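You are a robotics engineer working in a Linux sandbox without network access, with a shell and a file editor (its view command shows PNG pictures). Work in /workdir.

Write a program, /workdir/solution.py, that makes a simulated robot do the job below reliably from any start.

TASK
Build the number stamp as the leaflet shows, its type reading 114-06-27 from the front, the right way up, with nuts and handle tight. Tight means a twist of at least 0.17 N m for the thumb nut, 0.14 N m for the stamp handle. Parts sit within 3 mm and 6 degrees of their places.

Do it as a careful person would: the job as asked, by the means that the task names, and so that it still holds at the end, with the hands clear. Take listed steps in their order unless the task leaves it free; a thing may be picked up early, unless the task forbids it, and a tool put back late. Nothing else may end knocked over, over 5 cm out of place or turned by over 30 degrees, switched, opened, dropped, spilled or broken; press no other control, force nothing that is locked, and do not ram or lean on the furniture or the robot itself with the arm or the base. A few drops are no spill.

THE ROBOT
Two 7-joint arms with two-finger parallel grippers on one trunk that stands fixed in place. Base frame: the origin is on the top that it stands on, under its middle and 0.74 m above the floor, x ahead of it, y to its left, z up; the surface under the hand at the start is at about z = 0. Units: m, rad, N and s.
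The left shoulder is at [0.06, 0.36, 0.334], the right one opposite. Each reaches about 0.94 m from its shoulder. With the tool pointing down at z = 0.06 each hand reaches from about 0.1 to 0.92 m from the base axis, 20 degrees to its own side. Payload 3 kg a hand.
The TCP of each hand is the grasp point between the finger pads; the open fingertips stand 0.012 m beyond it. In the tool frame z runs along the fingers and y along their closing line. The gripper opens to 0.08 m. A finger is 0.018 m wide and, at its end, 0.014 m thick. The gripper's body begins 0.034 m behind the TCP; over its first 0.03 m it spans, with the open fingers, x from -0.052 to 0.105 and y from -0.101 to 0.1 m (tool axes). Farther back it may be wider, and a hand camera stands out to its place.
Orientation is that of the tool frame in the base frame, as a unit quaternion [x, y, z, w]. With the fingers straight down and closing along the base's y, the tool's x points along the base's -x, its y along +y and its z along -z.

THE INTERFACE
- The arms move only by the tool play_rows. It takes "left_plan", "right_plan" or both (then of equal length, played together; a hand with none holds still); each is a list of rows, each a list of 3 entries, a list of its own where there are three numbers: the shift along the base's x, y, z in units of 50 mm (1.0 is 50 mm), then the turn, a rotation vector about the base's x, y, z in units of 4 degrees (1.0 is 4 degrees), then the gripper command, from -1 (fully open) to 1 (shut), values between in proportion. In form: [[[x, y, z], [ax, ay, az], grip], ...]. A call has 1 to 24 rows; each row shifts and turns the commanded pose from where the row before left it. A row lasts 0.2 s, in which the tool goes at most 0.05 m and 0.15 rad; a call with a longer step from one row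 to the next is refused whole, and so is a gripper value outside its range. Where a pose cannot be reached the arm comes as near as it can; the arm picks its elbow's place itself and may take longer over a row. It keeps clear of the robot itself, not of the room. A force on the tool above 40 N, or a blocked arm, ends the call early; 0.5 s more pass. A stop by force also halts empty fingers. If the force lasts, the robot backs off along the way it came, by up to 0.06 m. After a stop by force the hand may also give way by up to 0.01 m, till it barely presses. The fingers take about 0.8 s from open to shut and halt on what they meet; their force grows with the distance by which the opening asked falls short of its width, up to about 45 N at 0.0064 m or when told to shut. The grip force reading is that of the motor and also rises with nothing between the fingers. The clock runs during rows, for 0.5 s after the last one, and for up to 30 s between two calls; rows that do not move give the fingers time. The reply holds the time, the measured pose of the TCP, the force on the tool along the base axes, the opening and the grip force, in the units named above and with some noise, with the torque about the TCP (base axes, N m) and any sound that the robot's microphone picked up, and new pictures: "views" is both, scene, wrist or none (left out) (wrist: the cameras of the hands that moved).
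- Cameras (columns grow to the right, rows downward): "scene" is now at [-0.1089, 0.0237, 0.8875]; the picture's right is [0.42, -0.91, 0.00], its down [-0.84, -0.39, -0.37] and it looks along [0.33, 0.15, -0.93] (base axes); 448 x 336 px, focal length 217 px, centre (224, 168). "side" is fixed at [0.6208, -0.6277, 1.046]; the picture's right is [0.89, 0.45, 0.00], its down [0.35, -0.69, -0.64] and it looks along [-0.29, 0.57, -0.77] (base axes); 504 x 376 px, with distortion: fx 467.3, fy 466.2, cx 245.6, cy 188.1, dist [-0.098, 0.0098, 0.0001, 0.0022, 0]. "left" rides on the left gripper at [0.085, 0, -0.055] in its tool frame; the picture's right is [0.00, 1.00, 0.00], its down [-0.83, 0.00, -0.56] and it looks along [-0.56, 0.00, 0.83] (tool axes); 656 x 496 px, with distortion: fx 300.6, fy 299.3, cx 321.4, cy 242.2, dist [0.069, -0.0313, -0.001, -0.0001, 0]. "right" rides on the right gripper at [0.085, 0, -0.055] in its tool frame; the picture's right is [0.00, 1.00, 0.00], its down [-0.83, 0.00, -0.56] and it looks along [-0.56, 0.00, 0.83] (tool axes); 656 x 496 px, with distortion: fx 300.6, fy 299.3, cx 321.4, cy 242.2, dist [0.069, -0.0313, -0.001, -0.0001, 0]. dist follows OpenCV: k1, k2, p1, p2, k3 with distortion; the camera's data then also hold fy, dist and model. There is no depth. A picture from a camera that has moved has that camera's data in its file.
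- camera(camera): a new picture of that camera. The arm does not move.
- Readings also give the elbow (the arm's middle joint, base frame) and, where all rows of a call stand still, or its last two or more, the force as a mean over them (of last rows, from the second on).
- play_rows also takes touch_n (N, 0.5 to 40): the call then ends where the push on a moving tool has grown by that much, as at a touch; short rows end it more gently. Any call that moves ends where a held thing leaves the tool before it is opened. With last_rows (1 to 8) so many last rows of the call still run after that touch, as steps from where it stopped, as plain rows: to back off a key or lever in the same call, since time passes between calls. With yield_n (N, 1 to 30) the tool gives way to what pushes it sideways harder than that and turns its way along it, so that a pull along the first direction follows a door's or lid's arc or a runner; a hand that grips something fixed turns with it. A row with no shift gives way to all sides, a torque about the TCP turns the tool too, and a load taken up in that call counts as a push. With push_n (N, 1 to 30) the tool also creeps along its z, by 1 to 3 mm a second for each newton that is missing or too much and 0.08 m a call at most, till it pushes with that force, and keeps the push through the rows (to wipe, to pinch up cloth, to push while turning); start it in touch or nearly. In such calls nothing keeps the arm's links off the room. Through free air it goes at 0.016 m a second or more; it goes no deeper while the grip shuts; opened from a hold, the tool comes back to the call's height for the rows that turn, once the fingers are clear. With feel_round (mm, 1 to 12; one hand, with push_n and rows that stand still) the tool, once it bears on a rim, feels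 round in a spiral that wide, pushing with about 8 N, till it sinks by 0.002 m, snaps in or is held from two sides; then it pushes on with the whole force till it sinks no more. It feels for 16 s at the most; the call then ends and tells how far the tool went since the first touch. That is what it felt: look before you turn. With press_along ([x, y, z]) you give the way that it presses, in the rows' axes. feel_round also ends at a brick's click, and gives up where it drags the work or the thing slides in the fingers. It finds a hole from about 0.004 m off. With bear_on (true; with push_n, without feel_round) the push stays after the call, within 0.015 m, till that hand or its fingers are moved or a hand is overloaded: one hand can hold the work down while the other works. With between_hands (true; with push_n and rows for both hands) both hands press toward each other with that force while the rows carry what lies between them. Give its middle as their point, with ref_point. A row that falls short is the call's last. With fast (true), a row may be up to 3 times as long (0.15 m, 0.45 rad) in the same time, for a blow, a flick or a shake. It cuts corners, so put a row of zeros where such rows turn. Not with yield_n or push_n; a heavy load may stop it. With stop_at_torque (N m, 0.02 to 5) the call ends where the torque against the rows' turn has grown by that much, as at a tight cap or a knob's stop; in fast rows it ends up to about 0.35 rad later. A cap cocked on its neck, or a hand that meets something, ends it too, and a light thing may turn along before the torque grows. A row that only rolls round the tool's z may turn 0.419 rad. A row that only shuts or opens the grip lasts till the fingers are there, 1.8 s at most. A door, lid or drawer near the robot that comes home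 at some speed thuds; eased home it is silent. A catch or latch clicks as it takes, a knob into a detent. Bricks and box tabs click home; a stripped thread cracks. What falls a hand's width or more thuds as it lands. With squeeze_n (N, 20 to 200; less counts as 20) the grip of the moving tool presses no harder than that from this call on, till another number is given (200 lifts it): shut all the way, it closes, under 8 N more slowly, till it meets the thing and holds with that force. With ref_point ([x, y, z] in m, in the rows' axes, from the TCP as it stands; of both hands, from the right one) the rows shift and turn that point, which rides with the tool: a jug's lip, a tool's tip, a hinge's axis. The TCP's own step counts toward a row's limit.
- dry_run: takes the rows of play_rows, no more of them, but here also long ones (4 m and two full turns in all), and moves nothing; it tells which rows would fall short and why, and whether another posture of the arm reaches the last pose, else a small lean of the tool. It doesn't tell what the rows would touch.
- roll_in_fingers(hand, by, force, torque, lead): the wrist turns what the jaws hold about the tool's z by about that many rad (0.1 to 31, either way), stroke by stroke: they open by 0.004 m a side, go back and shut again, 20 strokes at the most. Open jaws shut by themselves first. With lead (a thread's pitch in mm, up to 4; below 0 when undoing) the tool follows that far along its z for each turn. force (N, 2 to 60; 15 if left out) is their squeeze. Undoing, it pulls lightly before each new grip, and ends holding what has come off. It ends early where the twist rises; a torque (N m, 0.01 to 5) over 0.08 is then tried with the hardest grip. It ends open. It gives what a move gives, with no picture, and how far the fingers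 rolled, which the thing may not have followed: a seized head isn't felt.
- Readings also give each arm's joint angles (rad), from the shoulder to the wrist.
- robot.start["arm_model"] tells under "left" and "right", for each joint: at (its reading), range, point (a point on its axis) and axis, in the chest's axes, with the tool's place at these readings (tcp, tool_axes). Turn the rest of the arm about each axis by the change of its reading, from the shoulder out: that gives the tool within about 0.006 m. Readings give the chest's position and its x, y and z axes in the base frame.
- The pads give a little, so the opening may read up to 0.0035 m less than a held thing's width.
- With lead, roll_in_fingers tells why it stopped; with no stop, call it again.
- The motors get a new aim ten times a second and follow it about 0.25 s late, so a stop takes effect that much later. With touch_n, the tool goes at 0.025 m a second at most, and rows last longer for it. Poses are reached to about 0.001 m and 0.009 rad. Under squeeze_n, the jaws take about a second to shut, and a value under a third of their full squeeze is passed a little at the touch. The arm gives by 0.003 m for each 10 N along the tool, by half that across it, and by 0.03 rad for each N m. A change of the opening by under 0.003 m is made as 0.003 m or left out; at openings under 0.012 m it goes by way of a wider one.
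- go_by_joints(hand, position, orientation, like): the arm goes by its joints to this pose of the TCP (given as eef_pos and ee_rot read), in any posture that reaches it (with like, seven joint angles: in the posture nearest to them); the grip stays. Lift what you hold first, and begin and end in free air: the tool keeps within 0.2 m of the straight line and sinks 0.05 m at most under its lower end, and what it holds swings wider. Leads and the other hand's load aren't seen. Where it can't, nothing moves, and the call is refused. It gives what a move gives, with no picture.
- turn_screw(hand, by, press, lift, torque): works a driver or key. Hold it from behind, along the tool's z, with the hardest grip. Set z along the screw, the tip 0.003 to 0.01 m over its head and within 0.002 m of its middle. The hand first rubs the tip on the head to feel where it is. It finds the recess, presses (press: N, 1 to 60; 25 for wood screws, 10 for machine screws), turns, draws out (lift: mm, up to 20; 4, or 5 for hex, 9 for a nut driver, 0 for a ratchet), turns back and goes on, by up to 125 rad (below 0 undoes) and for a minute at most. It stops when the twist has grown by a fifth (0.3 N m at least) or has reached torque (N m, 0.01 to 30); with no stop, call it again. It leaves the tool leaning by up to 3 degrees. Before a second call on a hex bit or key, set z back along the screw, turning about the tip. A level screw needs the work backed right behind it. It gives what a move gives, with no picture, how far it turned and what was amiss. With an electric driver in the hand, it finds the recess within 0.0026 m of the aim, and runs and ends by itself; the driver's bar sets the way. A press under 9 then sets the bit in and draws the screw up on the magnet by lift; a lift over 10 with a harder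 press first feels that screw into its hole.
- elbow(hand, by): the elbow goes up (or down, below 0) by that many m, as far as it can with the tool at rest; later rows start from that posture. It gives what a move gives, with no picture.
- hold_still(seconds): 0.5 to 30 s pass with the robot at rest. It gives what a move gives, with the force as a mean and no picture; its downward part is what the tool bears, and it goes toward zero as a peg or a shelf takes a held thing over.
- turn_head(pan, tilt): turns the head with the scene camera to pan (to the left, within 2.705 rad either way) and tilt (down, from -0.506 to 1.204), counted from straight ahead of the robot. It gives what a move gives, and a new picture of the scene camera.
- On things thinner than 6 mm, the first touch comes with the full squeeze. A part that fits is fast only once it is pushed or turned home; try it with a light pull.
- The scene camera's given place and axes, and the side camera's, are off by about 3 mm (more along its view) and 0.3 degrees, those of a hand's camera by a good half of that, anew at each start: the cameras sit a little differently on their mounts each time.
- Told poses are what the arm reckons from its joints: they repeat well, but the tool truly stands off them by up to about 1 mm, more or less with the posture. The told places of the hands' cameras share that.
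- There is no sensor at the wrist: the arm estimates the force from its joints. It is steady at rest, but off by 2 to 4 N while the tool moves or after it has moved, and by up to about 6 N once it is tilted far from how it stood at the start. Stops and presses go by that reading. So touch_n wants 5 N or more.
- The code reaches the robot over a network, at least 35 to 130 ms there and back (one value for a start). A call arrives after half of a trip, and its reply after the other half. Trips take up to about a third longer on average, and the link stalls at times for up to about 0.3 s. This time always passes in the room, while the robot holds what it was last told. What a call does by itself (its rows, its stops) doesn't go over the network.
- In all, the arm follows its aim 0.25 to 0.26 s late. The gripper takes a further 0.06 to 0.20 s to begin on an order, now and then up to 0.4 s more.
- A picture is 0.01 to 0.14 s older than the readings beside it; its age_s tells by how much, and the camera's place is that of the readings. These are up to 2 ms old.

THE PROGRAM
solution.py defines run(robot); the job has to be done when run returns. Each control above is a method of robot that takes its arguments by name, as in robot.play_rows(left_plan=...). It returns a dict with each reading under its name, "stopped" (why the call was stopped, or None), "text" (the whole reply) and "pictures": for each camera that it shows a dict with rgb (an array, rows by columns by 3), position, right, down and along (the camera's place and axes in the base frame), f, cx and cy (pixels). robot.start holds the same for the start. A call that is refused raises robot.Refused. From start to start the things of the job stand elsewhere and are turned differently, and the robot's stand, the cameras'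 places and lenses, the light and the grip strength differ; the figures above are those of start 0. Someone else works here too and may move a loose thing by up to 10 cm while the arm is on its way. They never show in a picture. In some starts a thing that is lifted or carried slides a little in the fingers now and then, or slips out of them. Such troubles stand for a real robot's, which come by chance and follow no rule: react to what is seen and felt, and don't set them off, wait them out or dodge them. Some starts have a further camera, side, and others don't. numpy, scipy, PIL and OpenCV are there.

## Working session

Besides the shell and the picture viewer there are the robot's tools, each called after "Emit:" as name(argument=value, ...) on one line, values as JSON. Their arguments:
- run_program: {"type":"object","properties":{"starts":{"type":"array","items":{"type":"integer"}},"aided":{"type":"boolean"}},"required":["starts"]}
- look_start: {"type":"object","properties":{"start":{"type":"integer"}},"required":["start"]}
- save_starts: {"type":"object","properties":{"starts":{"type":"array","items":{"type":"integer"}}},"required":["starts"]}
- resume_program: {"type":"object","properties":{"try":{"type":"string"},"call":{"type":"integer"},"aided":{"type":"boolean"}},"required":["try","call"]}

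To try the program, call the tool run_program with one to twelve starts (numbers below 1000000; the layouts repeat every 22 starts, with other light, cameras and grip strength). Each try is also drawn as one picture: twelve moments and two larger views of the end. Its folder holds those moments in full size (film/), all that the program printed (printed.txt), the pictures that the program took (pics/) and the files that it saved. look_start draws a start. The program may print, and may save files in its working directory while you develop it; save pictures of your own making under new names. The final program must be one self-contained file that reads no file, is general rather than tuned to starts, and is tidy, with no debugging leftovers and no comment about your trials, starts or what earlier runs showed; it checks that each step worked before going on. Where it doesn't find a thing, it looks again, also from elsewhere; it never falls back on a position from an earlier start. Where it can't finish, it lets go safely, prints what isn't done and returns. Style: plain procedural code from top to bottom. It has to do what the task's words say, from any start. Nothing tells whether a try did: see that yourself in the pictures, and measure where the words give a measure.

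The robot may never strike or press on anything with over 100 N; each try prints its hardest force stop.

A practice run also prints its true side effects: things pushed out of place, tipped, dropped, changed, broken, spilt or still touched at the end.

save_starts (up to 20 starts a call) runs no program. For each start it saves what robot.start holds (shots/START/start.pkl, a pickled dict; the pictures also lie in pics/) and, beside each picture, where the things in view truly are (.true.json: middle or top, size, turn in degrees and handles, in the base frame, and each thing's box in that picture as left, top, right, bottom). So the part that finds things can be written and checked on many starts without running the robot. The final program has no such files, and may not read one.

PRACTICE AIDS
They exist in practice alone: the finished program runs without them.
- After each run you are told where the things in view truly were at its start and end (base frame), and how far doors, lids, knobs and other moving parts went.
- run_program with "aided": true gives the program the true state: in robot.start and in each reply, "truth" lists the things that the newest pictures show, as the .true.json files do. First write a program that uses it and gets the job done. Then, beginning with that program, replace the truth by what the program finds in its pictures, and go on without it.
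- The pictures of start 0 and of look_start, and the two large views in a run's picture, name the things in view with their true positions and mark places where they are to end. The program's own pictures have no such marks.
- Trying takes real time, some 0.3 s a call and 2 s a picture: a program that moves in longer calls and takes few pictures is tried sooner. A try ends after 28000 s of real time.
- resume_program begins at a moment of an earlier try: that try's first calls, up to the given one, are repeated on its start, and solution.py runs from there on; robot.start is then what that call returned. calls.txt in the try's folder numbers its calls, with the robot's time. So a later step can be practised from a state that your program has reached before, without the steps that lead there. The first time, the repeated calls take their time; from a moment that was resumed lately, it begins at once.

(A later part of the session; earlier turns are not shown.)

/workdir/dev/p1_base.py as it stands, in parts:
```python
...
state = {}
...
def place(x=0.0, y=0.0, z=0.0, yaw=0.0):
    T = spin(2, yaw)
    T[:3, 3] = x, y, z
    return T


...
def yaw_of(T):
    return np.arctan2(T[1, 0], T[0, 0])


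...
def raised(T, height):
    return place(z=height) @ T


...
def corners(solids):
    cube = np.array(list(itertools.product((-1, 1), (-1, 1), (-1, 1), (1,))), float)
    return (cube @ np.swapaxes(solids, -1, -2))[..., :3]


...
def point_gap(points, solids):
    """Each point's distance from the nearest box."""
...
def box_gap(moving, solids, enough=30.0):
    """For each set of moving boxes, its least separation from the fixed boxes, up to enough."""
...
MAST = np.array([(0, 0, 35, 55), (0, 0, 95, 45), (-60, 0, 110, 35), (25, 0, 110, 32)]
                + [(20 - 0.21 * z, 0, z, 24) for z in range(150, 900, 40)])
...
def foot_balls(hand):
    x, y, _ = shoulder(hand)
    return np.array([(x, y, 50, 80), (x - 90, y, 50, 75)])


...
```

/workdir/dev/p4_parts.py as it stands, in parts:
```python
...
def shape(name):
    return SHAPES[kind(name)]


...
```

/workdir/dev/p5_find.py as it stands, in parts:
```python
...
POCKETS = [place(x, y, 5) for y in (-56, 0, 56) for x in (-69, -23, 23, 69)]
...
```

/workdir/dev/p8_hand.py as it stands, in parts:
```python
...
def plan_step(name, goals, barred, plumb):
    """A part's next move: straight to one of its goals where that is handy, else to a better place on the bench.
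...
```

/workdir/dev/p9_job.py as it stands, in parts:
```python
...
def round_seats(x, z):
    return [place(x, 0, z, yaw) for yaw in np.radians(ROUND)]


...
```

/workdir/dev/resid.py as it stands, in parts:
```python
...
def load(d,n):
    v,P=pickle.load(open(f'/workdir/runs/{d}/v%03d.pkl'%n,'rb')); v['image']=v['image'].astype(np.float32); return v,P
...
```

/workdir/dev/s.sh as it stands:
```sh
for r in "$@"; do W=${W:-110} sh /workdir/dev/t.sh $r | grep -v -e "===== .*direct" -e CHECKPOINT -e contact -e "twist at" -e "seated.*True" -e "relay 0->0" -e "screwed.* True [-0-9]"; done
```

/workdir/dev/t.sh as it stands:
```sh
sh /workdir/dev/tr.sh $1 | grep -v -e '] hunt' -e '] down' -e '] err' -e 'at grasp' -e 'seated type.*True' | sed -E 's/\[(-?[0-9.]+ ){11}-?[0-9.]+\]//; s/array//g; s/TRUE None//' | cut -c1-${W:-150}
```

Emit:
run_program(starts=[128,129,131,132,133,134,135,136,137,138,139,140])

```text
start 128: the program ran to its end; ended at 1088 s after 860 calls; force stops 0; side effects: none; picture: runs/048_start128/film.png
truly, at the start (base frame, m): stamp frame middle [0.208, -0.19, 0.023], turned -90.0 degrees; number type middle [0.299, 0.402, 0.023], turned -104.0 degrees; number type middle [0.341, 0.344, 0.023], turned -104.0 degrees; number type middle [0.221, 0.327, 0.023], turned -104.0 degrees; dash type middle [0.364, 0.433, 0.023], turned -104.0 degrees; number type middle [0.256, 0.461, 0.023], turned -104.0 degrees; number type middle [0.276, 0.313, 0.023], turned -104.0 degrees; dash type middle [0.233, 0.372, 0.023], turned -104.0 degrees; number type middle [0.353, 0.388, 0.023], turned -104.0 degrees; number type middle [0.31, 0.447, 0.023], turned -104.0 degrees; stamp cover middle [0.133, -0.086, 0.008], turned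 -100.0 degrees; thumb nut middle [0.334, -0.012, 0.008], turned -61.0 degrees; thumb nut middle [0.424, -0.036, 0.008], turned -67.0 degrees; stamp handle middle [0.231, -0.381, 0.018], turned -145.0 degrees; stamp leaflet middle [0.581, 0.164, 0.133], turned -84.0 degrees; spare type middle [0.244, 0.416, 0.023], turned -104.0 degrees
truly, at the end (base frame, m): stamp frame middle [0.238, 0.1, 0.04], turned -90.0 degrees; number type middle [0.245, 0.171, 0.033], turned -89.0 degrees; number type middle [0.245, 0.154, 0.033], turned -89.0 degrees; number type middle [0.245, 0.136, 0.033], turned -90.0 degrees; dash type middle [0.246, 0.063, 0.033], turned -90.0 degrees; number type middle [0.245, 0.099, 0.033], turned -90.0 degrees; number type middle [0.245, 0.081, 0.033], turned -90.0 degrees; dash type middle [0.245, 0.118, 0.033], turned -89.0 degrees; number type middle [0.246, 0.045, 0.033], turned -90.0 degrees; number type middle [0.246, 0.028, 0.033], turned -90.0 degrees; stamp cover middle [0.245, 0.1, 0.058], turned -90.0 degrees; thumb nut middle [0.246, 0.0, 0.064], turned 62.0 degrees; thumb nut middle [0.245, 0.2, 0.064], turned 118.0 degrees; stamp handle middle [0.245, 0.1, 0.078], turned 147.0 degrees
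The stamp is built and reads 114-06-27.

start 129: the program ran to its end; ended at 1165 s after 833 calls; force stops 0; side effects: none; picture: runs/048_start129/film.png
truly, at the start (base frame, m): stamp frame middle [0.132, -0.176, 0.023], turned 95.0 degrees; number type middle [0.267, 0.316, 0.023], turned -103.0 degrees; number type middle [0.311, 0.259, 0.023], turned -103.0 degrees; number type middle [0.191, 0.239, 0.023], turned -103.0 degrees; dash type middle [0.332, 0.348, 0.023], turned -103.0 degrees; number type middle [0.223, 0.374, 0.023], turned -103.0 degrees; number type middle [0.246, 0.227, 0.023], turned -103.0 degrees; dash type middle [0.202, 0.284, 0.023], turned -103.0 degrees; number type middle [0.321, 0.304, 0.023], turned -103.0 degrees; number type middle [0.277, 0.361, 0.023], turned -103.0 degrees; stamp cover middle [0.233, -0.267, 0.02], turned 83.0 degrees; thumb nut middle [0.43, -0.15, 0.008], turned 138.0 degrees; thumb nut middle [0.327, -0.177, 0.008], turned 130.0 degrees; stamp handle middle [0.446, -0.232, 0.018], turned -31.0 degrees; stamp leaflet middle [0.586, -0.111, 0.133], turned -92.0 degrees; type rack middle [0.262, 0.294, 0.008], turned -103.0 degrees
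truly, at the end (base frame, m): stamp frame middle [0.238, 0.0, 0.04], turned -90.0 degrees; number type middle [0.244, 0.072, 0.033], turned -90.0 degrees; number type middle [0.244, 0.054, 0.033], turned -90.0 degrees; number type middle [0.244, 0.036, 0.033], turned -90.0 degrees; dash type middle [0.245, -0.036, 0.033], turned -90.0 degrees; number type middle [0.245, 0.001, 0.033], turned -90.0 degrees; number type middle [0.245, -0.018, 0.033], turned -90.0 degrees; dash type middle [0.245, 0.018, 0.033], turned -90.0 degrees; number type middle [0.245, -0.054, 0.033], turned -90.0 degrees; number type middle [0.245, -0.072, 0.033], turned -90.0 degrees; stamp cover middle [0.245, 0.0, 0.058], turned 90.0 degrees; thumb nut middle [0.244, 0.1, 0.064], turned -50.0 degrees; thumb nut middle [0.246, -0.1, 0.064], turned -115.0 degrees; stamp handle middle [0.245, 0.0, 0.078], turned -18.0 degrees
The stamp is built and reads 114-06-27.

start 131: the program ran to its end; ended at 1239 s after 909 calls; force stops 0; side effects: none; picture: runs/048_start131/film.png
truly, at the start (base frame, m): stamp frame middle [0.055, -0.168, 0.023], turned 144.0 degrees; number type middle [0.268, 0.325, 0.023], turned -114.0 degrees; number type middle [0.301, 0.26, 0.023], turned -114.0 degrees; number type middle [0.18, 0.263, 0.023], turned -114.0 degrees; dash type middle [0.338, 0.344, 0.023], turned -114.0 degrees; number type middle [0.235, 0.389, 0.023], turned -114.0 degrees; number type middle [0.231, 0.241, 0.023], turned -114.0 degrees; dash type middle [0.198, 0.305, 0.023], turned -114.0 degrees; number type middle [0.319, 0.302, 0.023], turned -114.0 degrees; number type middle [0.286, 0.367, 0.023], turned -114.0 degrees; stamp cover middle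 [0.257, -0.319, 0.02], turned -99.0 degrees; thumb nut middle [0.219, -0.132, 0.008], turned -164.0 degrees; thumb nut middle [0.279, -0.113, 0.008], turned 166.0 degrees; stamp handle middle [0.334, -0.181, 0.018], turned -4.0 degrees; stamp leaflet middle [0.482, -0.051, 0.133], turned -95.0 degrees; spare type middle [0.217, 0.347, 0.023], turned -114.0 degrees
truly, at the end (base frame, m): stamp frame middle [0.188, 0.05, 0.04], turned -90.0 degrees; number type middle [0.194, 0.122, 0.033], turned -90.0 degrees; number type middle [0.194, 0.103, 0.033], turned -90.0 degrees; number type middle [0.195, 0.085, 0.033], turned -90.0 degrees; dash type middle [0.195, 0.013, 0.033], turned -89.0 degrees; number type middle [0.195, 0.05, 0.033], turned -90.0 degrees; number type middle [0.195, 0.031, 0.033], turned -89.0 degrees; dash type middle [0.195, 0.068, 0.033], turned -90.0 degrees; number type middle [0.196, -0.005, 0.033], turned -89.0 degrees; number type middle [0.196, -0.023, 0.033], turned -89.0 degrees; stamp cover middle [0.195, 0.049, 0.058], turned 90.0 degrees; thumb nut middle [0.196, -0.05, 0.064], turned 57.0 degrees; thumb nut middle [0.194, 0.15, 0.064], turned -21.0 degrees; stamp handle middle [0.195, 0.049, 0.078], turned -91.0 degrees
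The stamp is built and reads 114-06-27.

start 132: the program ran to its end; ended at 1557 s after 1245 calls; force stops 0; side effects: none; picture: runs/048_start132/film.png
truly, at the start (base frame, m): stamp frame middle [0.155, -0.061, 0.023], turned -77.0 degrees; number type middle [0.244, 0.505, 0.023], turned -56.0 degrees; number type middle [0.316, 0.499, 0.023], turned -56.0 degrees; number type middle [0.25, 0.398, 0.023], turned -56.0 degrees; dash type middle [0.264, 0.575, 0.023], turned -56.0 degrees; number type middle [0.172, 0.512, 0.023], turned -56.0 degrees; number type middle [0.296, 0.43, 0.023], turned -56.0 degrees; dash type middle [0.224, 0.436, 0.023], turned -56.0 degrees; number type middle [0.29, 0.537, 0.023], turned -56.0 degrees; number type middle [0.218, 0.543, 0.023], turned -56.0 degrees; stamp cover middle [0.304, -0.016, 0.018], turned -87.0 degrees; thumb nut middle [0.372, 0.112, 0.008], turned -113.0 degrees; thumb nut middle [0.384, -0.084, 0.008], turned -84.0 degrees; stamp handle middle [0.46, -0.092, 0.018], turned 121.0 degrees; stamp leaflet middle [0.531, 0.226, 0.133], turned -97.0 degrees; cover rest middle [0.299, -0.095, 0.006], turned -85.0 degrees
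truly, at the end (base frame, m): stamp frame middle [0.238, 0.199, 0.04], turned -90.0 degrees; number type middle [0.244, 0.271, 0.033], turned -90.0 degrees; number type middle [0.244, 0.253, 0.033], turned -90.0 degrees; number type middle [0.245, 0.235, 0.033], turned -89.0 degrees; dash type middle [0.245, 0.163, 0.033], turned -89.0 degrees; number type middle [0.245, 0.199, 0.033], turned -89.0 degrees; number type middle [0.245, 0.181, 0.033], turned -90.0 degrees; dash type middle [0.245, 0.217, 0.033], turned -89.0 degrees; number type middle [0.245, 0.145, 0.033], turned -90.0 degrees; number type middle [0.246, 0.127, 0.033], turned -89.0 degrees; stamp cover middle [0.245, 0.199, 0.058], turned -90.0 degrees; thumb nut middle [0.246, 0.099, 0.064], turned 66.0 degrees; thumb nut middle [0.245, 0.299, 0.064], turned -63.0 degrees; stamp handle middle [0.245, 0.199, 0.078], turned 113.0 degrees
The stamp is built and reads 114-06-27.

start 133: the program ran to its end; ended at 1122 s after 1081 calls; force stops 0; side effects: none; picture: runs/048_start133/film.png
truly, at the start (base frame, m): stamp frame middle [0.099, -0.117, 0.023], turned -94.0 degrees; number type middle [0.259, 0.531, 0.023], turned -57.0 degrees; number type middle [0.331, 0.523, 0.023], turned -57.0 degrees; number type middle [0.262, 0.423, 0.023], turned -57.0 degrees; dash type middle [0.28, 0.6, 0.023], turned -57.0 degrees; number type middle [0.187, 0.539, 0.023], turned -57.0 degrees; number type middle [0.309, 0.454, 0.023], turned -57.0 degrees; dash type middle [0.237, 0.462, 0.023], turned -57.0 degrees; number type middle [0.306, 0.562, 0.023], turned -57.0 degrees; number type middle [0.233, 0.569, 0.023], turned -57.0 degrees; stamp cover middle [0.272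, 0.03, 0.008], turned 26.0 degrees; thumb nut middle [0.366, 0.006, 0.008], turned -91.0 degrees; stamp handle middle [0.26, -0.213, 0.018], turned -8.0 degrees; stamp leaflet middle [0.512, 0.151, 0.133], turned -92.0 degrees; spare type middle [0.356, 0.485, 0.023], turned -57.0 degrees; spare type middle [0.284, 0.492, 0.023], turned -57.0 degrees
truly, at the end (base frame, m): stamp frame middle [0.238, 0.2, 0.04], turned -90.0 degrees; number type middle [0.244, 0.273, 0.033], turned -90.0 degrees; number type middle [0.245, 0.255, 0.033], turned -90.0 degrees; number type middle [0.245, 0.237, 0.033], turned -89.0 degrees; dash type middle [0.245, 0.165, 0.033], turned -90.0 degrees; number type middle [0.245, 0.201, 0.033], turned -89.0 degrees; number type middle [0.245, 0.183, 0.033], turned -90.0 degrees; dash type middle [0.245, 0.219, 0.033], turned -90.0 degrees; number type middle [0.245, 0.147, 0.033], turned -89.0 degrees; number type middle [0.245, 0.129, 0.033], turned -90.0 degrees; stamp cover middle [0.246, 0.201, 0.058], turned 90.0 degrees; thumb nut middle [0.246, 0.1, 0.064], turned 66.0 degrees; thumb nut middle [0.245, 0.3, 0.064], turned -106.0 degrees; stamp handle middle [0.246, 0.201, 0.078], turned -76.0 degrees
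The stamp is built and reads 114-06-27.

start 134: the program ran to its end; ended at 1071 s after 790 calls; force stops 0; side effects: none; picture: runs/048_start134/film.png
truly, at the start (base frame, m): stamp frame middle [0.142, -0.084, 0.023], turned -106.0 degrees; number type middle [0.268, 0.413, 0.023], turned -89.0 degrees; number type middle [0.324, 0.368, 0.023], turned -89.0 degrees; number type middle [0.213, 0.32, 0.023], turned -89.0 degrees; dash type middle [0.323, 0.46, 0.023], turned -89.0 degrees; number type middle [0.211, 0.458, 0.023], turned -89.0 degrees; number type middle [0.269, 0.321, 0.023], turned -89.0 degrees; dash type middle [0.213, 0.366, 0.023], turned -89.0 degrees; number type middle [0.324, 0.414, 0.023], turned -89.0 degrees; number type middle [0.267, 0.459, 0.023], turned -89.0 degrees; stamp cover middle [0.294, -0.071, 0.02], turned -102.0 degrees; thumb nut middle [0.399, -0.074, 0.008], turned -82.0 degrees; thumb nut middle [0.489, -0.128, 0.008], turned -87.0 degrees; stamp handle middle [0.248, -0.327, 0.018], turned 42.0 degrees; stamp leaflet middle [0.559, 0.206, 0.133], turned -100.0 degrees
truly, at the end (base frame, m): stamp frame middle [0.238, 0.099, 0.04], turned -90.0 degrees; number type middle [0.244, 0.171, 0.033], turned -90.0 degrees; number type middle [0.244, 0.153, 0.033], turned -90.0 degrees; number type middle [0.245, 0.135, 0.033], turned -90.0 degrees; dash type middle [0.245, 0.063, 0.033], turned -90.0 degrees; number type middle [0.245, 0.099, 0.033], turned -90.0 degrees; number type middle [0.245, 0.081, 0.033], turned -90.0 degrees; dash type middle [0.245, 0.117, 0.033], turned -90.0 degrees; number type middle [0.246, 0.045, 0.033], turned -90.0 degrees; number type middle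 [0.246, 0.027, 0.033], turned -90.0 degrees; stamp cover middle [0.245, 0.099, 0.058], turned -90.0 degrees; thumb nut middle [0.245, 0.199, 0.064], turned 27.0 degrees; thumb nut middle [0.245, -0.001, 0.064], turned 89.0 degrees; stamp handle middle [0.245, 0.099, 0.078], turned 55.0 degrees
The stamp is built and reads 114-06-27.

start 135: the program ran to its end; ended at 1191 s after 890 calls; force stops 0; side effects: none; picture: runs/048_start135/film.png
truly, at the start (base frame, m): stamp frame middle [0.047, -0.24, 0.023], turned -3.0 degrees; number type middle [0.271, 0.293, 0.023], turned -103.0 degrees; number type middle [0.315, 0.236, 0.023], turned -103.0 degrees; number type middle [0.196, 0.216, 0.023], turned -103.0 degrees; dash type middle [0.336, 0.325, 0.023], turned -103.0 degrees; number type middle [0.227, 0.351, 0.023], turned -103.0 degrees; number type middle [0.25, 0.204, 0.023], turned -103.0 degrees; dash type middle [0.206, 0.261, 0.023], turned -103.0 degrees; number type middle [0.326, 0.28, 0.023], turned -103.0 degrees; number type middle [0.282, 0.338, 0.023], turned -103.0 degrees; stamp cover middle [0.259, -0.261, 0.017], turned 106.0 degrees; thumb nut middle [0.379, -0.067, 0.008], turned -56.0 degrees; thumb nut middle [0.491, -0.163, 0.008], turned 29.0 degrees; stamp handle middle [0.354, -0.451, 0.018], turned -135.0 degrees; stamp leaflet middle [0.56, 0.113, 0.133], turned -102.0 degrees; spare type middle [0.305, 0.191, 0.023], turned -103.0 degrees
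truly, at the end (base frame, m): stamp frame middle [0.238, 0.0, 0.04], turned -90.0 degrees; number type middle [0.244, 0.072, 0.033], turned -90.0 degrees; number type middle [0.244, 0.054, 0.033], turned -90.0 degrees; number type middle [0.244, 0.036, 0.033], turned -90.0 degrees; dash type middle [0.245, -0.036, 0.033], turned -90.0 degrees; number type middle [0.245, 0.0, 0.033], turned -90.0 degrees; number type middle [0.245, -0.018, 0.033], turned -90.0 degrees; dash type middle [0.245, 0.018, 0.033], turned -90.0 degrees; number type middle [0.245, -0.054, 0.033], turned -90.0 degrees; number type middle [0.246, -0.072, 0.033], turned -90.0 degrees; stamp cover middle [0.246, -0.001, 0.058], turned 90.0 degrees; thumb nut middle [0.245, 0.1, 0.064], turned 121.0 degrees; thumb nut middle [0.246, -0.1, 0.064], turned 150.0 degrees; stamp handle middle [0.246, -0.001, 0.078], turned -141.0 degrees
The stamp is built and reads 114-06-27.

start 136: the program ran to its end; ended at 998 s after 783 calls; force stops 0; side effects: none; picture: runs/048_start136/film.png
truly, at the start (base frame, m): stamp frame middle [0.082, -0.208, 0.023], turned -35.0 degrees; number type middle [0.254, 0.225, 0.023], turned -64.0 degrees; number type middle [0.325, 0.208, 0.023], turned -64.0 degrees; number type middle [0.244, 0.118, 0.023], turned -64.0 degrees; dash type middle [0.285, 0.291, 0.023], turned -64.0 degrees; number type middle [0.184, 0.242, 0.023], turned -64.0 degrees; number type middle [0.294, 0.142, 0.023], turned -64.0 degrees; dash type middle [0.224, 0.159, 0.023], turned -64.0 degrees; number type middle [0.305, 0.249, 0.023], turned -64.0 degrees; number type middle [0.234, 0.266, 0.023], turned -64.0 degrees; stamp cover middle [0.362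, -0.14, 0.008], turned -99.0 degrees; thumb nut middle [0.397, -0.309, 0.008], turned -58.0 degrees; thumb nut middle [0.394, -0.429, 0.008], turned 145.0 degrees; stamp handle middle [0.26, -0.522, 0.018], turned 29.0 degrees; stamp leaflet middle [0.555, 0.017, 0.133], turned -78.0 degrees; cover rest middle [0.29, -0.39, 0.006], turned -90.0 degrees
truly, at the end (base frame, m): stamp frame middle [0.238, -0.1, 0.04], turned -90.0 degrees; number type middle [0.244, -0.027, 0.033], turned -90.0 degrees; number type middle [0.244, -0.046, 0.033], turned -90.0 degrees; number type middle [0.244, -0.064, 0.033], turned -90.0 degrees; dash type middle [0.245, -0.135, 0.033], turned -90.0 degrees; number type middle [0.245, -0.099, 0.033], turned -90.0 degrees; number type middle [0.245, -0.117, 0.033], turned -90.0 degrees; dash type middle [0.245, -0.082, 0.033], turned -90.0 degrees; number type middle [0.246, -0.153, 0.033], turned -89.0 degrees; number type middle [0.246, -0.171, 0.033], turned -90.0 degrees; stamp cover middle [0.244, -0.1, 0.058], turned -90.0 degrees; thumb nut middle [0.246, -0.2, 0.064], turned 58.0 degrees; thumb nut middle [0.244, 0.0, 0.064], turned -41.0 degrees; stamp handle middle [0.244, -0.1, 0.078], turned -18.0 degrees
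The stamp is built and reads 114-06-27.

start 137: the program ran to its end; ended at 1520 s after 1557 calls; force stops 0; side effects: none; picture: runs/048_start137/film.png
truly, at the start (base frame, m): number type middle [0.204, 0.084, 0.023], turned -97.0 degrees; number type middle [0.254, 0.031, 0.023], turned -97.0 degrees; number type middle [0.138, -0.001, 0.023], turned -97.0 degrees; dash type middle [0.266, 0.123, 0.023], turned -97.0 degrees; number type middle [0.154, 0.136, 0.023], turned -97.0 degrees; number type middle [0.193, -0.008, 0.023], turned -97.0 degrees; dash type middle [0.143, 0.045, 0.023], turned -97.0 degrees; number type middle [0.26, 0.077, 0.023], turned -97.0 degrees; number type middle [0.21, 0.129, 0.023], turned -97.0 degrees; stamp cover middle [0.298, -0.512, 0.02], turned -89.0 degrees; thumb nut middle [0.331, -0.296, 0.008], turned 95.0 degrees; thumb nut middle [0.384, -0.399, 0.008], turned -116.0 degrees; stamp handle middle [0.439, -0.517, 0.018], turned -73.0 degrees; stamp leaflet middle [0.519, -0.095, 0.133], turned -71.0 degrees; cover rest middle [0.298, -0.512, 0.006], turned -89.0 degrees
truly, at the end (base frame, m): stamp frame middle [0.238, -0.2, 0.04], turned -90.0 degrees; number type middle [0.245, -0.128, 0.033], turned -88.0 degrees; number type middle [0.245, -0.146, 0.033], turned -88.0 degrees; number type middle [0.245, -0.164, 0.033], turned -88.0 degrees; dash type middle [0.245, -0.236, 0.033], turned -89.0 degrees; number type middle [0.245, -0.2, 0.033], turned -88.0 degrees; number type middle [0.245, -0.218, 0.033], turned -88.0 degrees; dash type middle [0.245, -0.182, 0.033], turned -89.0 degrees; number type middle [0.246, -0.254, 0.033], turned -89.0 degrees; number type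 middle [0.246, -0.272, 0.033], turned -90.0 degrees; stamp cover middle [0.245, -0.201, 0.058], turned -90.0 degrees; thumb nut middle [0.246, -0.3, 0.064], turned 113.0 degrees; thumb nut middle [0.244, -0.1, 0.064], turned 55.0 degrees; stamp handle middle [0.245, -0.201, 0.078], turned -161.0 degrees
The stamp is built and reads 114-06-27.

start 138: the program ran to its end; ended at 1081 s after 991 calls; force stops 0; side effects: none; picture: runs/048_start138/film.png
truly, at the start (base frame, m): stamp frame middle [0.154, -0.107, 0.023], turned -61.0 degrees; number type middle [0.315, 0.518, 0.023], turned -72.0 degrees; number type middle [0.382, 0.491, 0.023], turned -72.0 degrees; number type middle [0.289, 0.413, 0.023], turned -72.0 degrees; dash type middle [0.354, 0.579, 0.023], turned -72.0 degrees; number type middle [0.247, 0.545, 0.023], turned -72.0 degrees; number type middle [0.343, 0.43, 0.023], turned -72.0 degrees; dash type middle [0.275, 0.457, 0.023], turned -72.0 degrees; number type middle [0.368, 0.535, 0.023], turned -72.0 degrees; number type middle [0.301, 0.562, 0.023], turned -72.0 degrees; stamp cover middle [0.397, 0.098, 0.008], turned 122.0 degrees; thumb nut middle [0.377, 0.067, 0.008], turned -98.0 degrees; thumb nut middle [0.362, -0.128, 0.008], turned 99.0 degrees; stamp handle middle [0.43, -0.211, 0.018], turned 140.0 degrees; stamp leaflet middle [0.596, 0.18, 0.133], turned -89.0 degrees; spare type middle [0.329, 0.474, 0.023], turned -72.0 degrees
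truly, at the end (base frame, m): stamp frame middle [0.238, 0.2, 0.04], turned -90.0 degrees; number type middle [0.244, 0.272, 0.033], turned -90.0 degrees; number type middle [0.245, 0.254, 0.033], turned -90.0 degrees; number type middle [0.245, 0.235, 0.033], turned -90.0 degrees; dash type middle [0.246, 0.163, 0.033], turned -90.0 degrees; number type middle [0.245, 0.199, 0.033], turned -90.0 degrees; number type middle [0.245, 0.181, 0.033], turned -90.0 degrees; dash type middle [0.245, 0.218, 0.033], turned -90.0 degrees; number type middle [0.246, 0.145, 0.033], turned -90.0 degrees; number type middle [0.246, 0.127, 0.033], turned -90.0 degrees; stamp cover middle [0.245, 0.2, 0.058], turned -90.0 degrees; thumb nut middle [0.246, 0.1, 0.064], turned 80.0 degrees; thumb nut middle [0.244, 0.3, 0.064], turned 117.0 degrees; stamp handle middle [0.245, 0.2, 0.078], turned 171.0 degrees
The stamp is built and reads 114-06-27.

start 139: the program ran to its end; ended at 973 s after 756 calls; force stops 0; side effects: none; picture: runs/048_start139/film.png
truly, at the start (base frame, m): stamp frame middle [0.448, -0.515, 0.023], turned 86.0 degrees; number type middle [0.184, 0.172, 0.023], turned -77.0 degrees; number type middle [0.249, 0.14, 0.023], turned -77.0 degrees; number type middle [0.15, 0.07, 0.023], turned -77.0 degrees; dash type middle [0.228, 0.23, 0.023], turned -77.0 degrees; number type middle [0.119, 0.204, 0.023], turned -77.0 degrees; number type middle [0.205, 0.083, 0.023], turned -77.0 degrees; dash type middle [0.14, 0.115, 0.023], turned -77.0 degrees; number type middle [0.239, 0.185, 0.023], turned -77.0 degrees; number type middle [0.174, 0.217, 0.023], turned -77.0 degrees; stamp cover middle [0.405, -0.154, 0.008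], turned -117.0 degrees; thumb nut middle [0.343, -0.216, 0.008], turned -101.0 degrees; thumb nut middle [0.28, -0.251, 0.008], turned -87.0 degrees; stamp handle middle [0.376, -0.351, 0.018], turned -63.0 degrees; stamp leaflet middle [0.6, -0.124, 0.133], turned -88.0 degrees; cover rest middle [0.29, -0.39, 0.006], turned -90.0 degrees
truly, at the end (base frame, m): stamp frame middle [0.238, -0.101, 0.04], turned -90.0 degrees; number type middle [0.244, -0.029, 0.033], turned -90.0 degrees; number type middle [0.245, -0.047, 0.033], turned -90.0 degrees; number type middle [0.245, -0.065, 0.033], turned -90.0 degrees; dash type middle [0.246, -0.137, 0.033], turned -90.0 degrees; number type middle [0.245, -0.101, 0.033], turned -90.0 degrees; number type middle [0.245, -0.119, 0.033], turned -90.0 degrees; dash type middle [0.245, -0.083, 0.033], turned -90.0 degrees; number type middle [0.246, -0.155, 0.033], turned -90.0 degrees; number type middle [0.246, -0.173, 0.033], turned -90.0 degrees; stamp cover middle [0.244, -0.101, 0.058], turned -90.0 degrees; thumb nut middle [0.244, -0.001, 0.064], turned 17.0 degrees; thumb nut middle [0.245, -0.201, 0.064], turned 178.0 degrees; stamp handle middle [0.244, -0.101, 0.078], turned -90.0 degrees
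The stamp is built and reads 114-06-27.

start 140: the program ran to its end; ended at 936 s after 744 calls; force stops 0; side effects: none; picture: runs/048_start140/film.png
truly, at the start (base frame, m): stamp frame middle [0.113, -0.236, 0.023], turned 171.0 degrees; number type middle [0.338, 0.257, 0.023], turned -99.0 degrees; number type middle [0.386, 0.203, 0.023], turned -99.0 degrees; number type middle [0.268, 0.174, 0.023], turned -99.0 degrees; dash type middle [0.4, 0.294, 0.023], turned -99.0 degrees; number type middle [0.289, 0.311, 0.023], turned -99.0 degrees; number type middle [0.324, 0.166, 0.023], turned -99.0 degrees; dash type middle [0.275, 0.22, 0.023], turned -99.0 degrees; number type middle [0.393, 0.249, 0.023], turned -99.0 degrees; number type middle [0.345, 0.303, 0.023], turned -99.0 degrees; stamp cover middle [0.286, -0.305, 0.02], turned -88.0 degrees; thumb nut middle [0.403, -0.215, 0.008], turned -87.0 degrees; thumb nut middle [0.323, -0.135, 0.008], turned -114.0 degrees; stamp handle middle [0.355, -0.342, 0.018], turned 95.0 degrees; stamp leaflet middle [0.566, -0.018, 0.133], turned -98.0 degrees; spare type middle [0.379, 0.158, 0.023], turned -99.0 degrees
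truly, at the end (base frame, m): stamp frame middle [0.238, 0.0, 0.04], turned -90.0 degrees; number type middle [0.244, 0.072, 0.033], turned -90.0 degrees; number type middle [0.244, 0.054, 0.033], turned -90.0 degrees; number type middle [0.244, 0.036, 0.033], turned -90.0 degrees; dash type middle [0.245, -0.036, 0.033], turned -90.0 degrees; number type middle [0.245, 0.0, 0.033], turned -90.0 degrees; number type middle [0.245, -0.018, 0.033], turned -90.0 degrees; dash type middle [0.245, 0.018, 0.033], turned -90.0 degrees; number type middle [0.246, -0.054, 0.033], turned -90.0 degrees; number type middle [0.245, -0.072, 0.033], turned -90.0 degrees; stamp cover middle [0.245, -0.001, 0.058], turned -90.0 degrees; thumb nut middle [0.244, 0.1, 0.064], turned 94.0 degrees; thumb nut middle [0.246, -0.1, 0.064], turned 2.0 degrees; stamp handle middle [0.245, -0.001, 0.078], turned 106.0 degrees
The stamp is built and reads 114-06-27.
```

```bash
cd /workdir/dev; W=120 sh s.sh 048_start128 048_start129 048_start131 048_start132 048_start133 048_start134 048_start135 048_start136 048_start137 048_start138 048_start139 048_start140 | grep -v -e RESULT -e "slid?" | cut -c1-120
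```

```text
/workdir/runs/048_start128
[380 452] STOP go_by_joints stopped (left hand): the held thing left the tool; the commanded pose is now the measured on
[380 453] LOST cover 0.0 [205.6 -20.1 91.5]
[395 487] inspect cover [96, 97, 98, 99] 1.6 0.6 [186.03 -25.98 7.] 0.0 0 
[428 524] probe -1 0 0
[431 526] probe 1 0 0
/workdir/runs/048_start129
[58 97] STOP go_by_joints stopped (left hand): the held thing left the tool; the commanded pose is now the measured one
[58 101] LOST frame 0.0 [240.8 -8.7 88.5]
[73 140] inspect frame [23, 24, 25, 26] 2.08 0.85 [178.73 -32.85 23.] 0.0 0 
[73 140] ===== frame None drag right 4.16  30.6 30.6 [185.72 -32.47 0.]
[135 235] probe -1 0 0
/workdir/runs/048_start131
[98 155] no route right [-0.27 -0.34 1.89 2.8 -2.65 -0.39 -1.37] [0.26 0.31 0.8 2.65 -0.85 0.17 0.28]
[98 155] no route right [-0.27 -0.34 1.89 2.8 -2.65 -0.39 -1.37] [0.96 1.07 0.15 1.08 -0.19 0.84 0.17]
[124 201] no route right [-0.28 -0.1 0.19 3.01 0.62 0.33 -2.4] [1.11 0.22 0.14 2.5 -0.15 0.59 -3.32]
[124 201] no route right [-0.28 -0.1 0.19 3.01 0.62 0.33 -2.4] [1.05 1.09 -0.02 1.01 0.16 0.91 -0.77]
[124 201] no route right [-0.28 -0.1 0.19 3.01 0.62 0.33 -2.4] [1.05 1.06 0.01 1.08 -0.05 0.83 0.17]
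[167 264] probe -1 0 0
[170 267] probe 1 0 0
[209 312] probe -1 0 0
[212 315] probe 1 0 0
[504 688] probe -1 0 0
[507 692] probe 1 0 0
[510 695] probe 0 -1 0
[513 698] probe 0 1 0
[516 701] probe -1 -1 0
[519 704] probe -1 1 0
[522 708] probe 1 -1 0
[525 711] probe 1 1 0
[528 715] probe -2 0 0
[531 718] probe 2 0 0
/workdir/runs/048_start132
[114 154] STOP go_by_joints stopped (left hand): the held thing left the tool; the commanded pose is now the measured on
[114 155] LOST type 10 0.0 [316.7 498.7 97.3]
[130 187] inspect type 10 [35, 36, 37, 38] 1.45 0.88 [316.85 488.71 23.39] 87.74 0 
[130 187] ===== type 10 1 relay 88->90 left 2.88  46.0 52.0 [329.47 501.52 22.69]
[170 282] inspect type 10 [46, 47, 48, 49] 2.24 0.83 [381.21 -19.3 7.67] 87.19 0 
[170 282] ===== type 10 1 relay 87->90 right 1.58  36 36 [381.35 -37.28 6.79]
[206 348] inspect type 10 [57, 58, 59, 60] 2.25 0.91 [400.96 -180.39 7.46] 88.1 0 
[206 348] ===== type 10 1 relay 88->8 left 2.78  36 36 [416.55 -189.37 6.86]
[218 370] bad grip 0.0
[238 407] inspect type 10 [66, 67, 68, 69] 2.18 0.88 [302.58 -198.67 7.61] 87.45 0 
[238 407] ===== type 10 1 relay 87->8 left 3.15  30 36 [317.6 -208.56 6.8]
[277 480] inspect type 10 [77, 78, 79, 80] 1.87 0.89 [398.44 -182.37 18.] 0.0 1 
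/workdir/runs/048_start133
[243 306] probe -1 0 0
[246 309] probe 1 0 0
[249 313] probe 0 -1 0
[252 316] probe 0 1 0
[255 319] probe -1 -1 0
[258 322] probe -1 1 0
[261 325] probe 1 -1 0
/workdir/runs/048_start134
[418 533] not sighted nut 1 0.06 98
[433 565] inspect nut 1 [102, 103, 104, 105] 2.17 0.66 [363.33 -161.08 7.5] 0.0 0 
/workdir/runs/048_start135
[42 66] ===== frame None drag left 5.31  30.6 30.6 [46.79 -233.34 0.]
[66 115] STOP play_rows stopped in row 3 (left hand): the arm was blocked (arm near the robot's body); the commanded pos
[74 131] not sighted frame 0.34 20
[96 188] inspect frame [24, 25, 26, 27] 2.05 0.81 [78.13 -181.58 23.] 0.0 1 
[132 234] probe -1 0 0
[135 237] probe 1 0 0
[444 581] ===== cover None relay 25->0 left 5.84  22 22 [254.62 -262.18 10.07]
[493 635] seated cover False [-0.48 2.48 1.02] [0.09 -0.3 -0.29] 0.83
[508 669] inspect cover [117, 118, 119, 120] 1.07 0.63 [245.07 -0.1 59.15] 0.0 0 
/workdir/runs/048_start136
[57 73] ===== frame None drag right 4.02  48 48 [85.03 -201.84 0.]
/workdir/runs/048_start137
[107 128] STOP go_by_joints stopped (left hand): the held thing left the tool; the commanded pose is now the measured on
[107 129] LOST type 10 0.0 [252.1 -5.9 114.4]
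[122 164] inspect type 10 [35, 36, 37, 38] 1.37 0.86 [252.96 8.38 34.68] 0.0 0 
[681 754] no roll room
[684 757] screwed nut 1 False 1.43 0.83 True
[792 869] not sighted nut 2 0.21 105
[810 906] inspect nut 2 [109, 110, 111, 112] 2.17 0.65 [308.32 -241.3 7.5] 0.0 0 
/workdir/runs/048_start138
/workdir/runs/048_start139
[278 320] not sighted type 9 0.49 69
/workdir/runs/048_start140
[40 56] ===== frame None drag left 3.82  48 48 [111.8 -242.93 0.]
[97 139] probe -1 0 0
[100 142] probe 1 0 0
[243 285] probe -1 0 0
[246 288] probe 1 0 0
```

```bash
cd /workdir/dev && grep -e "=====.*nut" -e "=====.*handle" -e "roll room" -e screwed -e checked -e contact ../runs/048_start137/trace.txt | sed -E 's/\[(-?[0-9.]+ +){11}-?[0-9.]+ *\]//; s/array//g' | cut -c1-200; sed -n '670,684p' ../runs/048_start137/calls.txt | cut -c1-150; for r in 128 129 131 132 133 134 135 136 137 138 139 140; do grep -e "checked" ../runs/048_start$r/trace.txt | sed -E 's/.*checked (.{60}).*/\1/' ; done | sort | uniq -c
```

```text
[381 472] ===== nut 1 None direct right 1.59  39 39 [ 382.97 -399.24    0.  ]
[402 496] contact [-0.1 -0.7 20.2] lean 0.4 Fz 0.2 Mz -0.12 op 21.9 g 32.4 |    []
[681 754] no roll room
[684 757] screwed nut 1 False 1.43 0.83 True
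[781 852] checked the twist at the wrist rose to the torque asked for [-0.2 -1.3 17. ] lean 0.3 Fz 0.0 Mz -0.04 op 34.8 g 0.1 |    []
[784 854] screwed nut 1 True 1.27 0.77 True
[784 854] ===== nut 2 None direct left 2.13 [ 0.94 -0.34 -0.    0.   -0.34 -0.94  0.    0.   -0.    0.   -1.   14.5 ] 39 39 [ 330.76 -296.09    0.  ]
[810 906] ===== nut 2 None relay 0->0 left 1.25  39 39 [ 308.32 -241.3     0.  ]
[831 943] ===== nut 2 None direct left 1.99  39 39 [ 359.9  -160.03    0.  ]
[853 964] contact [ 0.   0.2 19.9] lean 0.1 Fz 0.2 Mz 0.17 op 21.9 g 32.1 |    []
[1404 1312] checked the twist at the wrist rose to the torque asked for [ 0.6 -0.  15.4] lean 0.9 Fz 0.4 Mz -0.13 op 34.8 g 0.1 |    []
[1407 1315] screwed nut 2 True 0.19 0.93 True
[1407 1315] ===== handle None relay 0->0 right 0.76  46 46 [ 439.05 -517.18    0.  ]
[1431 1354] ===== handle None direct left 0.69  46 46 [380.11 180.37   0.  ]
[1455 1384] contact [-0.1 -0.2 32.8] lean 0.4 Fz 4.2 Mz 0.15 op 28.1 g 31.7 |    []
[1542 1512] checked the twist at the wrist rose to the torque asked for [-0.3  0.1 28.7] lean 0.5 Fz -0.3 Mz 0.08 op 44.3 g 0.0 |    []
[1545 1514] screwed handle True 0.46 0.86 True
670 742.8 s play_rows
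671 743.6 s play_rows
672 744.7 s play_rows
673 745.9 s play_rows
674 746.6 s play_rows
675 747.8 s play_rows
676 748.9 s play_rows
677 749.7 s play_rows
678 751.0 s play_rows
679 752.4 s play_rows
680 753.1 s play_rows
681 754.5 s play_rows
682 755.6 s play_rows
683 756.6 s play_rows
684 756.7 s camera
      5 the twist at the wrist rose to the torque asked for [ 0.1  0
      2 the twist at the wrist rose to the torque asked for [ 0.1 -0
      4 the twist at the wrist rose to the torque asked for [ 0.2  0
      1 the twist at the wrist rose to the torque asked for [ 0.2 -0
      1 the twist at the wrist rose to the torque asked for [ 0.3  0
      1 the twist at the wrist rose to the torque asked for [ 0.4  0
      1 the twist at the wrist rose to the torque asked for [ 0.4 -0
      1 the twist at the wrist rose to the torque asked for [ 0.5 -0
      1 the twist at the wrist rose to the torque asked for [ 0.6 -0
      1 the twist at the wrist rose to the torque asked for [ 0.9 -0
      2 the twist at the wrist rose to the torque asked for [-0.   0
      1 the twist at the wrist rose to the torque asked for [-0.  -0
      1 the twist at the wrist rose to the torque asked for [-0.1  0
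      1 the twist at the wrist rose to the torque asked for [-0.2 -0
      1 the twist at the wrist rose to the torque asked for [-0.2 -1
      2 the twist at the wrist rose to the torque asked for [-0.3  0
      1 the twist at the wrist rose to the torque asked for [-0.5  0
      1 the twist at the wrist rose to the torque asked for [-0.5 -0
      1 the twist at the wrist rose to the torque asked for [-0.6  0
      2 the twist at the wrist rose to the torque asked for [-0.6 -0
      1 the twist at the wrist rose to the torque asked for [-0.7 -0
      1 the twist at the wrist rose to the torque asked for [-0.8  0
      1 the twist at the wrist rose to the torque asked for [-0.9 -0
      1 the twist at the wrist rose to the torque asked for [-1.4 -0
      1 the twist at the wrist rose to the torque asked for [-1.6  0
```

```bash
cd /workdir/dev && cat t63.py; python - <<'E'
import pickle,glob,numpy as np
np.set_printoptions(suppress=True,linewidth=200)
seen={}
for f in sorted(glob.glob('/workdir/runs/0[34]*/state_survey.pkl')):
    n=int(f.split('start')[1].split('/')[0]); seen[n%22]=(n,f)
for k in sorted(seen):
    s=pickle.load(open(seen[k][1],'rb')); P=s['places']
    print(k,' '.join('%s %d,%d,%d'%(n[:3],P[n][0,3],P[n][1,3],np.degrees(np.arctan2(P[n][1,0],P[n][0,0]))) for n in ('jig','rack','frame','cover','rest','leaflet') if n in P),np.array(s['bench']).astype(int))
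E
```

```text
from lib import *
exec(open('p9_job.py').read())
for n in range(int(sys.argv[1]),22,2):
    P=pickle.load(open(f'/tmp/places{n}.pkl','rb')); P=P[0] if isinstance(P,tuple) else P
    state['places']=P; t0=time.time(); out=[]
    for k,pk in enumerate(POCKETS): P.setdefault(f'type {k}',P['rack']@pk)
    def go(name,host,seats,plumb=False):
        s=''
        for _ in range(3):
            p=plan_step(name,[P[host]@x for x in seats],[],plumb)
            if not p: s+='NONE'; break
            s+='%s%.1f'%(p['hand'][0],p['cost']); P[name]=p['goal']
            if 'direct' in p: break
            s+='>'
        P[name]=P[host]@seats[0]; out.append(s)
    go('frame','jig',[place(z=17)])
    for slot,k in enumerate((5,10,3,2,0,7,8,9,4)): go(f'type {k}','frame',[place(18*(slot-4),0,-2)])
    go('cover','frame',[place(z=34), place(z=34, yaw=np.pi)])
    go('nut 1','frame',round_seats(-100,45),True); go('nut 2','frame',round_seats(100,45),True); go('handle','frame',round_seats(0,47.5),True)
    print(n,' '.join(out),'%.0fs'%(time.time()-t0),flush=True)
0 jig 244,199,-89 rac 256,486,-55 fra 161,-60,-77 cov 303,-17,-86 res 299,-96,-85 lea 531,226,-96 [ -90  710 -450  810]
1 jig 246,199,-89 rac 271,511,-56 fra 107,-118,-94 cov 272,29,-154 res 290,-83,-90 lea 513,150,-92 [ -90  710 -450  810]
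2 jig 245,99,-89 rac 267,390,-88 fra 149,-87,-106 cov 294,-71,-102 res 289,-121,-85 lea 560,205,-99 [ -90  710 -550  740]
3 jig 244,0,-89 rac 264,270,-103 fra 46,-233,-2 cov 254,-262,-74 res 238,-326,-82 lea 559,111,-101 [ -90  710 -640  640]
4 jig 244,-100,-90 rac 264,203,-64 fra 85,-201,-35 cov 361,-140,-98 res 289,-388,-90 lea 555,16,-77 [ -90  710 -740  540]
5 jig 245,-199,-90 rac 202,61,-96 fra 190,-592,-95 cov 297,-512,-89 res 297,-511,-89 lea 519,-94,-70 [ -90  710 -820  450]
6 jig 245,198,-90 rac 322,494,-72 fra 160,-104,-60 cov 396,96,-58 res 290,-12,-97 lea 597,178,-89 [ -90  710 -450  810]
7 jig 244,-101,-90 rac 189,149,-76 fra 441,-514,85 cov 404,-154,-117 res 289,-390,-89 lea 601,-124,-88 [ -90  710 -740  540]
8 jig 245,0,-90 rac 335,234,-98 fra 111,-242,171 cov 285,-304,-88 res 285,-305,-88 lea 567,-18,-97 [ -90  710 -640  640]
9 jig 244,99,-89 rac 356,361,-92 fra 220,-197,-85 cov 139,-162,-84 res 289,-190,-89 lea 578,77,-93 [ -90  710 -540  740]
10 jig 244,0,-89 rac 316,261,-80 fra 334,-44,-71 cov 136,-153,-83 res 289,-290,-90 lea 580,35,-85 [ -90  710 -640  640]
11 jig 244,0,-90 rac 268,271,-73 fra 175,-245,95 cov 298,-293,-79 res 302,-260,-90 lea 572,-47,-89 [ -90  710 -640  640]
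12 jig 244,99,-90 rac 332,378,-93 fra 111,-90,91 cov 430,-296,-86 res 289,-190,-90 lea 553,145,-90 [ -90  710 -540  740]
13 jig 245,-100,-90 rac 354,71,-71 fra 320,-526,-179 cov 429,-313,-96 res 289,-390,-90 lea 582,-204,-92 [ -90  710 -740  540]
14 jig 244,99,-89 rac 313,394,-68 fra 126,-163,134 cov 303,-132,-89 res 303,-132,-89 lea 589,161,-93 [ -90  710 -540  740]
15 jig 244,-50,-90 rac 345,169,-106 fra 476,-456,70 cov 225,-201,-3 res 288,-340,-90 lea 591,19,-88 [ -90  710 -690  590]
16 jig 195,50,-89 rac 301,224,-70 fra 34,-160,170 cov 343,-23,-84 res 239,-240,-89 lea 534,27,-91 [-110  660 -590  690]
17 jig 245,0,-90 rac 254,312,-97 fra 371,-38,115 cov 184,-178,-99 res 289,-290,-90 lea 595,57,-86 [ -90  710 -640  640]
18 jig 246,98,-90 rac 293,379,-104 fra 215,-190,-90 cov 133,-86,-99 res 290,-191,-90 lea 583,163,-83 [ -90  710 -540  740]
19 jig 244,0,-89 rac 260,293,-103 fra 124,-177,95 cov 232,-267,-96 res 244,-221,-91 lea 586,-111,-91 [ -90  710 -640  640]
20 jig 244,99,-89 rac 349,362,-57 fra 139,-92,-111 cov 459,-259,-74 res 289,-190,-89 lea 588,141,-92 [ -90  710 -540  740]
21 jig 195,49,-89 rac 258,303,-113 fra 51,-173,144 cov 257,-319,-99 res 249,-275,-84 lea 482,-51,-95 [-100  660 -590  690]
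```

```bash
cd /workdir/dev && cat > t72.py <<'E'
from lib import *
exec(open('p9_job.py').read())
seen={}
for f in sorted(glob.glob('/workdir/runs/0[34]*/state_survey.pkl')):
    n=int(f.split('start')[1].split('/')[0]); seen[n%22]=f
L=[pickle.load(open(f,'rb'))['places'] for f in seen.values()]
posts=np.vstack([MAST[:1],foot_balls('left'),foot_balls('right')])
def layout(seed):
    r=np.random.default_rng(seed); J=place(r.choice([245,245,245,195]),r.choice(np.arange(-200,201,50)),0,-np.pi/2); P={'jig':J}
    for name in ('leaflet','rack','rest','frame','cover','handle','nut 1','nut 2'):
        for _ in range(2000):
            S=L[r.integers(len(L))]
            if name not in S: continue
            T=S[name].copy(); d=J[:3,3]-S['jig'][:3,3]; d[2]=0
            if name=='cover' and r.uniform()<0.4 and _==0: T=raised(P['rest'],12)
            else: T=place(*T[:2,3]+d[:2]+r.normal(0,25,2),0,yaw_of(T)+r.normal(0,0.5 if name=='frame' else 0.2 if name!='leaflet' else 0.05))
            B=T@shape(name)['solids']; O=np.concatenate([P[k]@shape(k)['solids'] for k in P if not(name=='cover' and k=='rest' and T[2,3]>5)])
            if box_gap(B[None],O)[0]>12 and (point_gap(posts[:,:3]*[1,1,0],B)>posts[:,3]+8).all() and abs(T[1,3])<620 and corners(B)[...,0].min()>-90: break
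        P[name]=T
    return P
if __name__=='__main__':
  for seed in (range(int(sys.argv[1]),int(sys.argv[2]),2)):
    P=layout(seed); state['places']=P; t0=time.time(); out=[]
    for k,pk in enumerate(POCKETS): P.setdefault(f'type {k}',P['rack']@pk)
    def go(name,host,seats,plumb=False):
        s=''; T0=P[name]
        for _ in range(4):
            p=plan_step(name,[P[host]@x for x in seats],[],plumb)
            if not p: s+='NONE(%s %d,%d,%d)'%(name,P[name][0,3],P[name][1,3],np.degrees(yaw_of(P[name]))); break
            s+='%s%.1f'%(p['hand'][0],p['cost']); P[name]=p['goal']
            if 'direct' in p: break
            s+='>'
        else: s+='LOOP'
        P[name]=P[host]@seats[0]; out.append(s)
    go('frame','jig',[place(z=17)])
    for slot,k in enumerate((5,10,3,2,0,7,8,9,4)): go(f'type {k}','frame',[place(18*(slot-4),0,-2)])
    go('cover','frame',[place(z=34), place(z=34, yaw=np.pi)])
    go('nut 1','frame',round_seats(-100,45),True); go('nut 2','frame',round_seats(100,45),True); go('handle','frame',round_seats(0,47.5),True)
    print(seed,P['jig'][:2,3],' '.join(out),'%.0fs'%(time.time()-t0),flush=True)
E
export OMP_NUM_THREADS=1; (timeout 3000 python t72.py 0 200 > /tmp/a0 2>&1 & timeout 3000 python t72.py 1 200 > /tmp/a1 2>&1; wait); cat /tmp/a0 /tmp/a1 | wc -l; cat /tmp/a0 /tmp/a1 | grep -e NONE -e LOOP -e Error | sed -E 's/ [lr][0-9.]+(>[lr][0-9.]+)*//g' | cut -c1-170
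```

```text
Still running in the background as job /tmp/bash_jobs.1000/c0c5e604a639 (pid 13747).
```

```bash
cat /tmp/a0 /tmp/a1 | wc -l; cat /tmp/a0 /tmp/a1 | grep -e NONE -e LOOP -e Error | sed -E 's/ [lr][0-9.]+(>[lr][0-9.]+)*//g' | cut -c1-170; cat /tmp/a0 /tmp/a1 | awk '{print $NF}' | sort -n | tail -5 | xargs
```

```text
33
10 [195. 200.] NONE(type 5 199,514,-65) NONE(type 10 269,494,-65) NONE(nut 1 325,99,5) 634s
22 [195. -50.] NONE(type 0 118,264,-59) 106s
3 [ 195. -200.] NONE(type 4 373,120,-117) NONE(nut 2 175,-382,13) 316s
29 [ 195. -200.] NONE(type 4 208,188,-97) NONE(nut 2 301,-284,-4) 309s
98s 106s 309s 316s 634s
```

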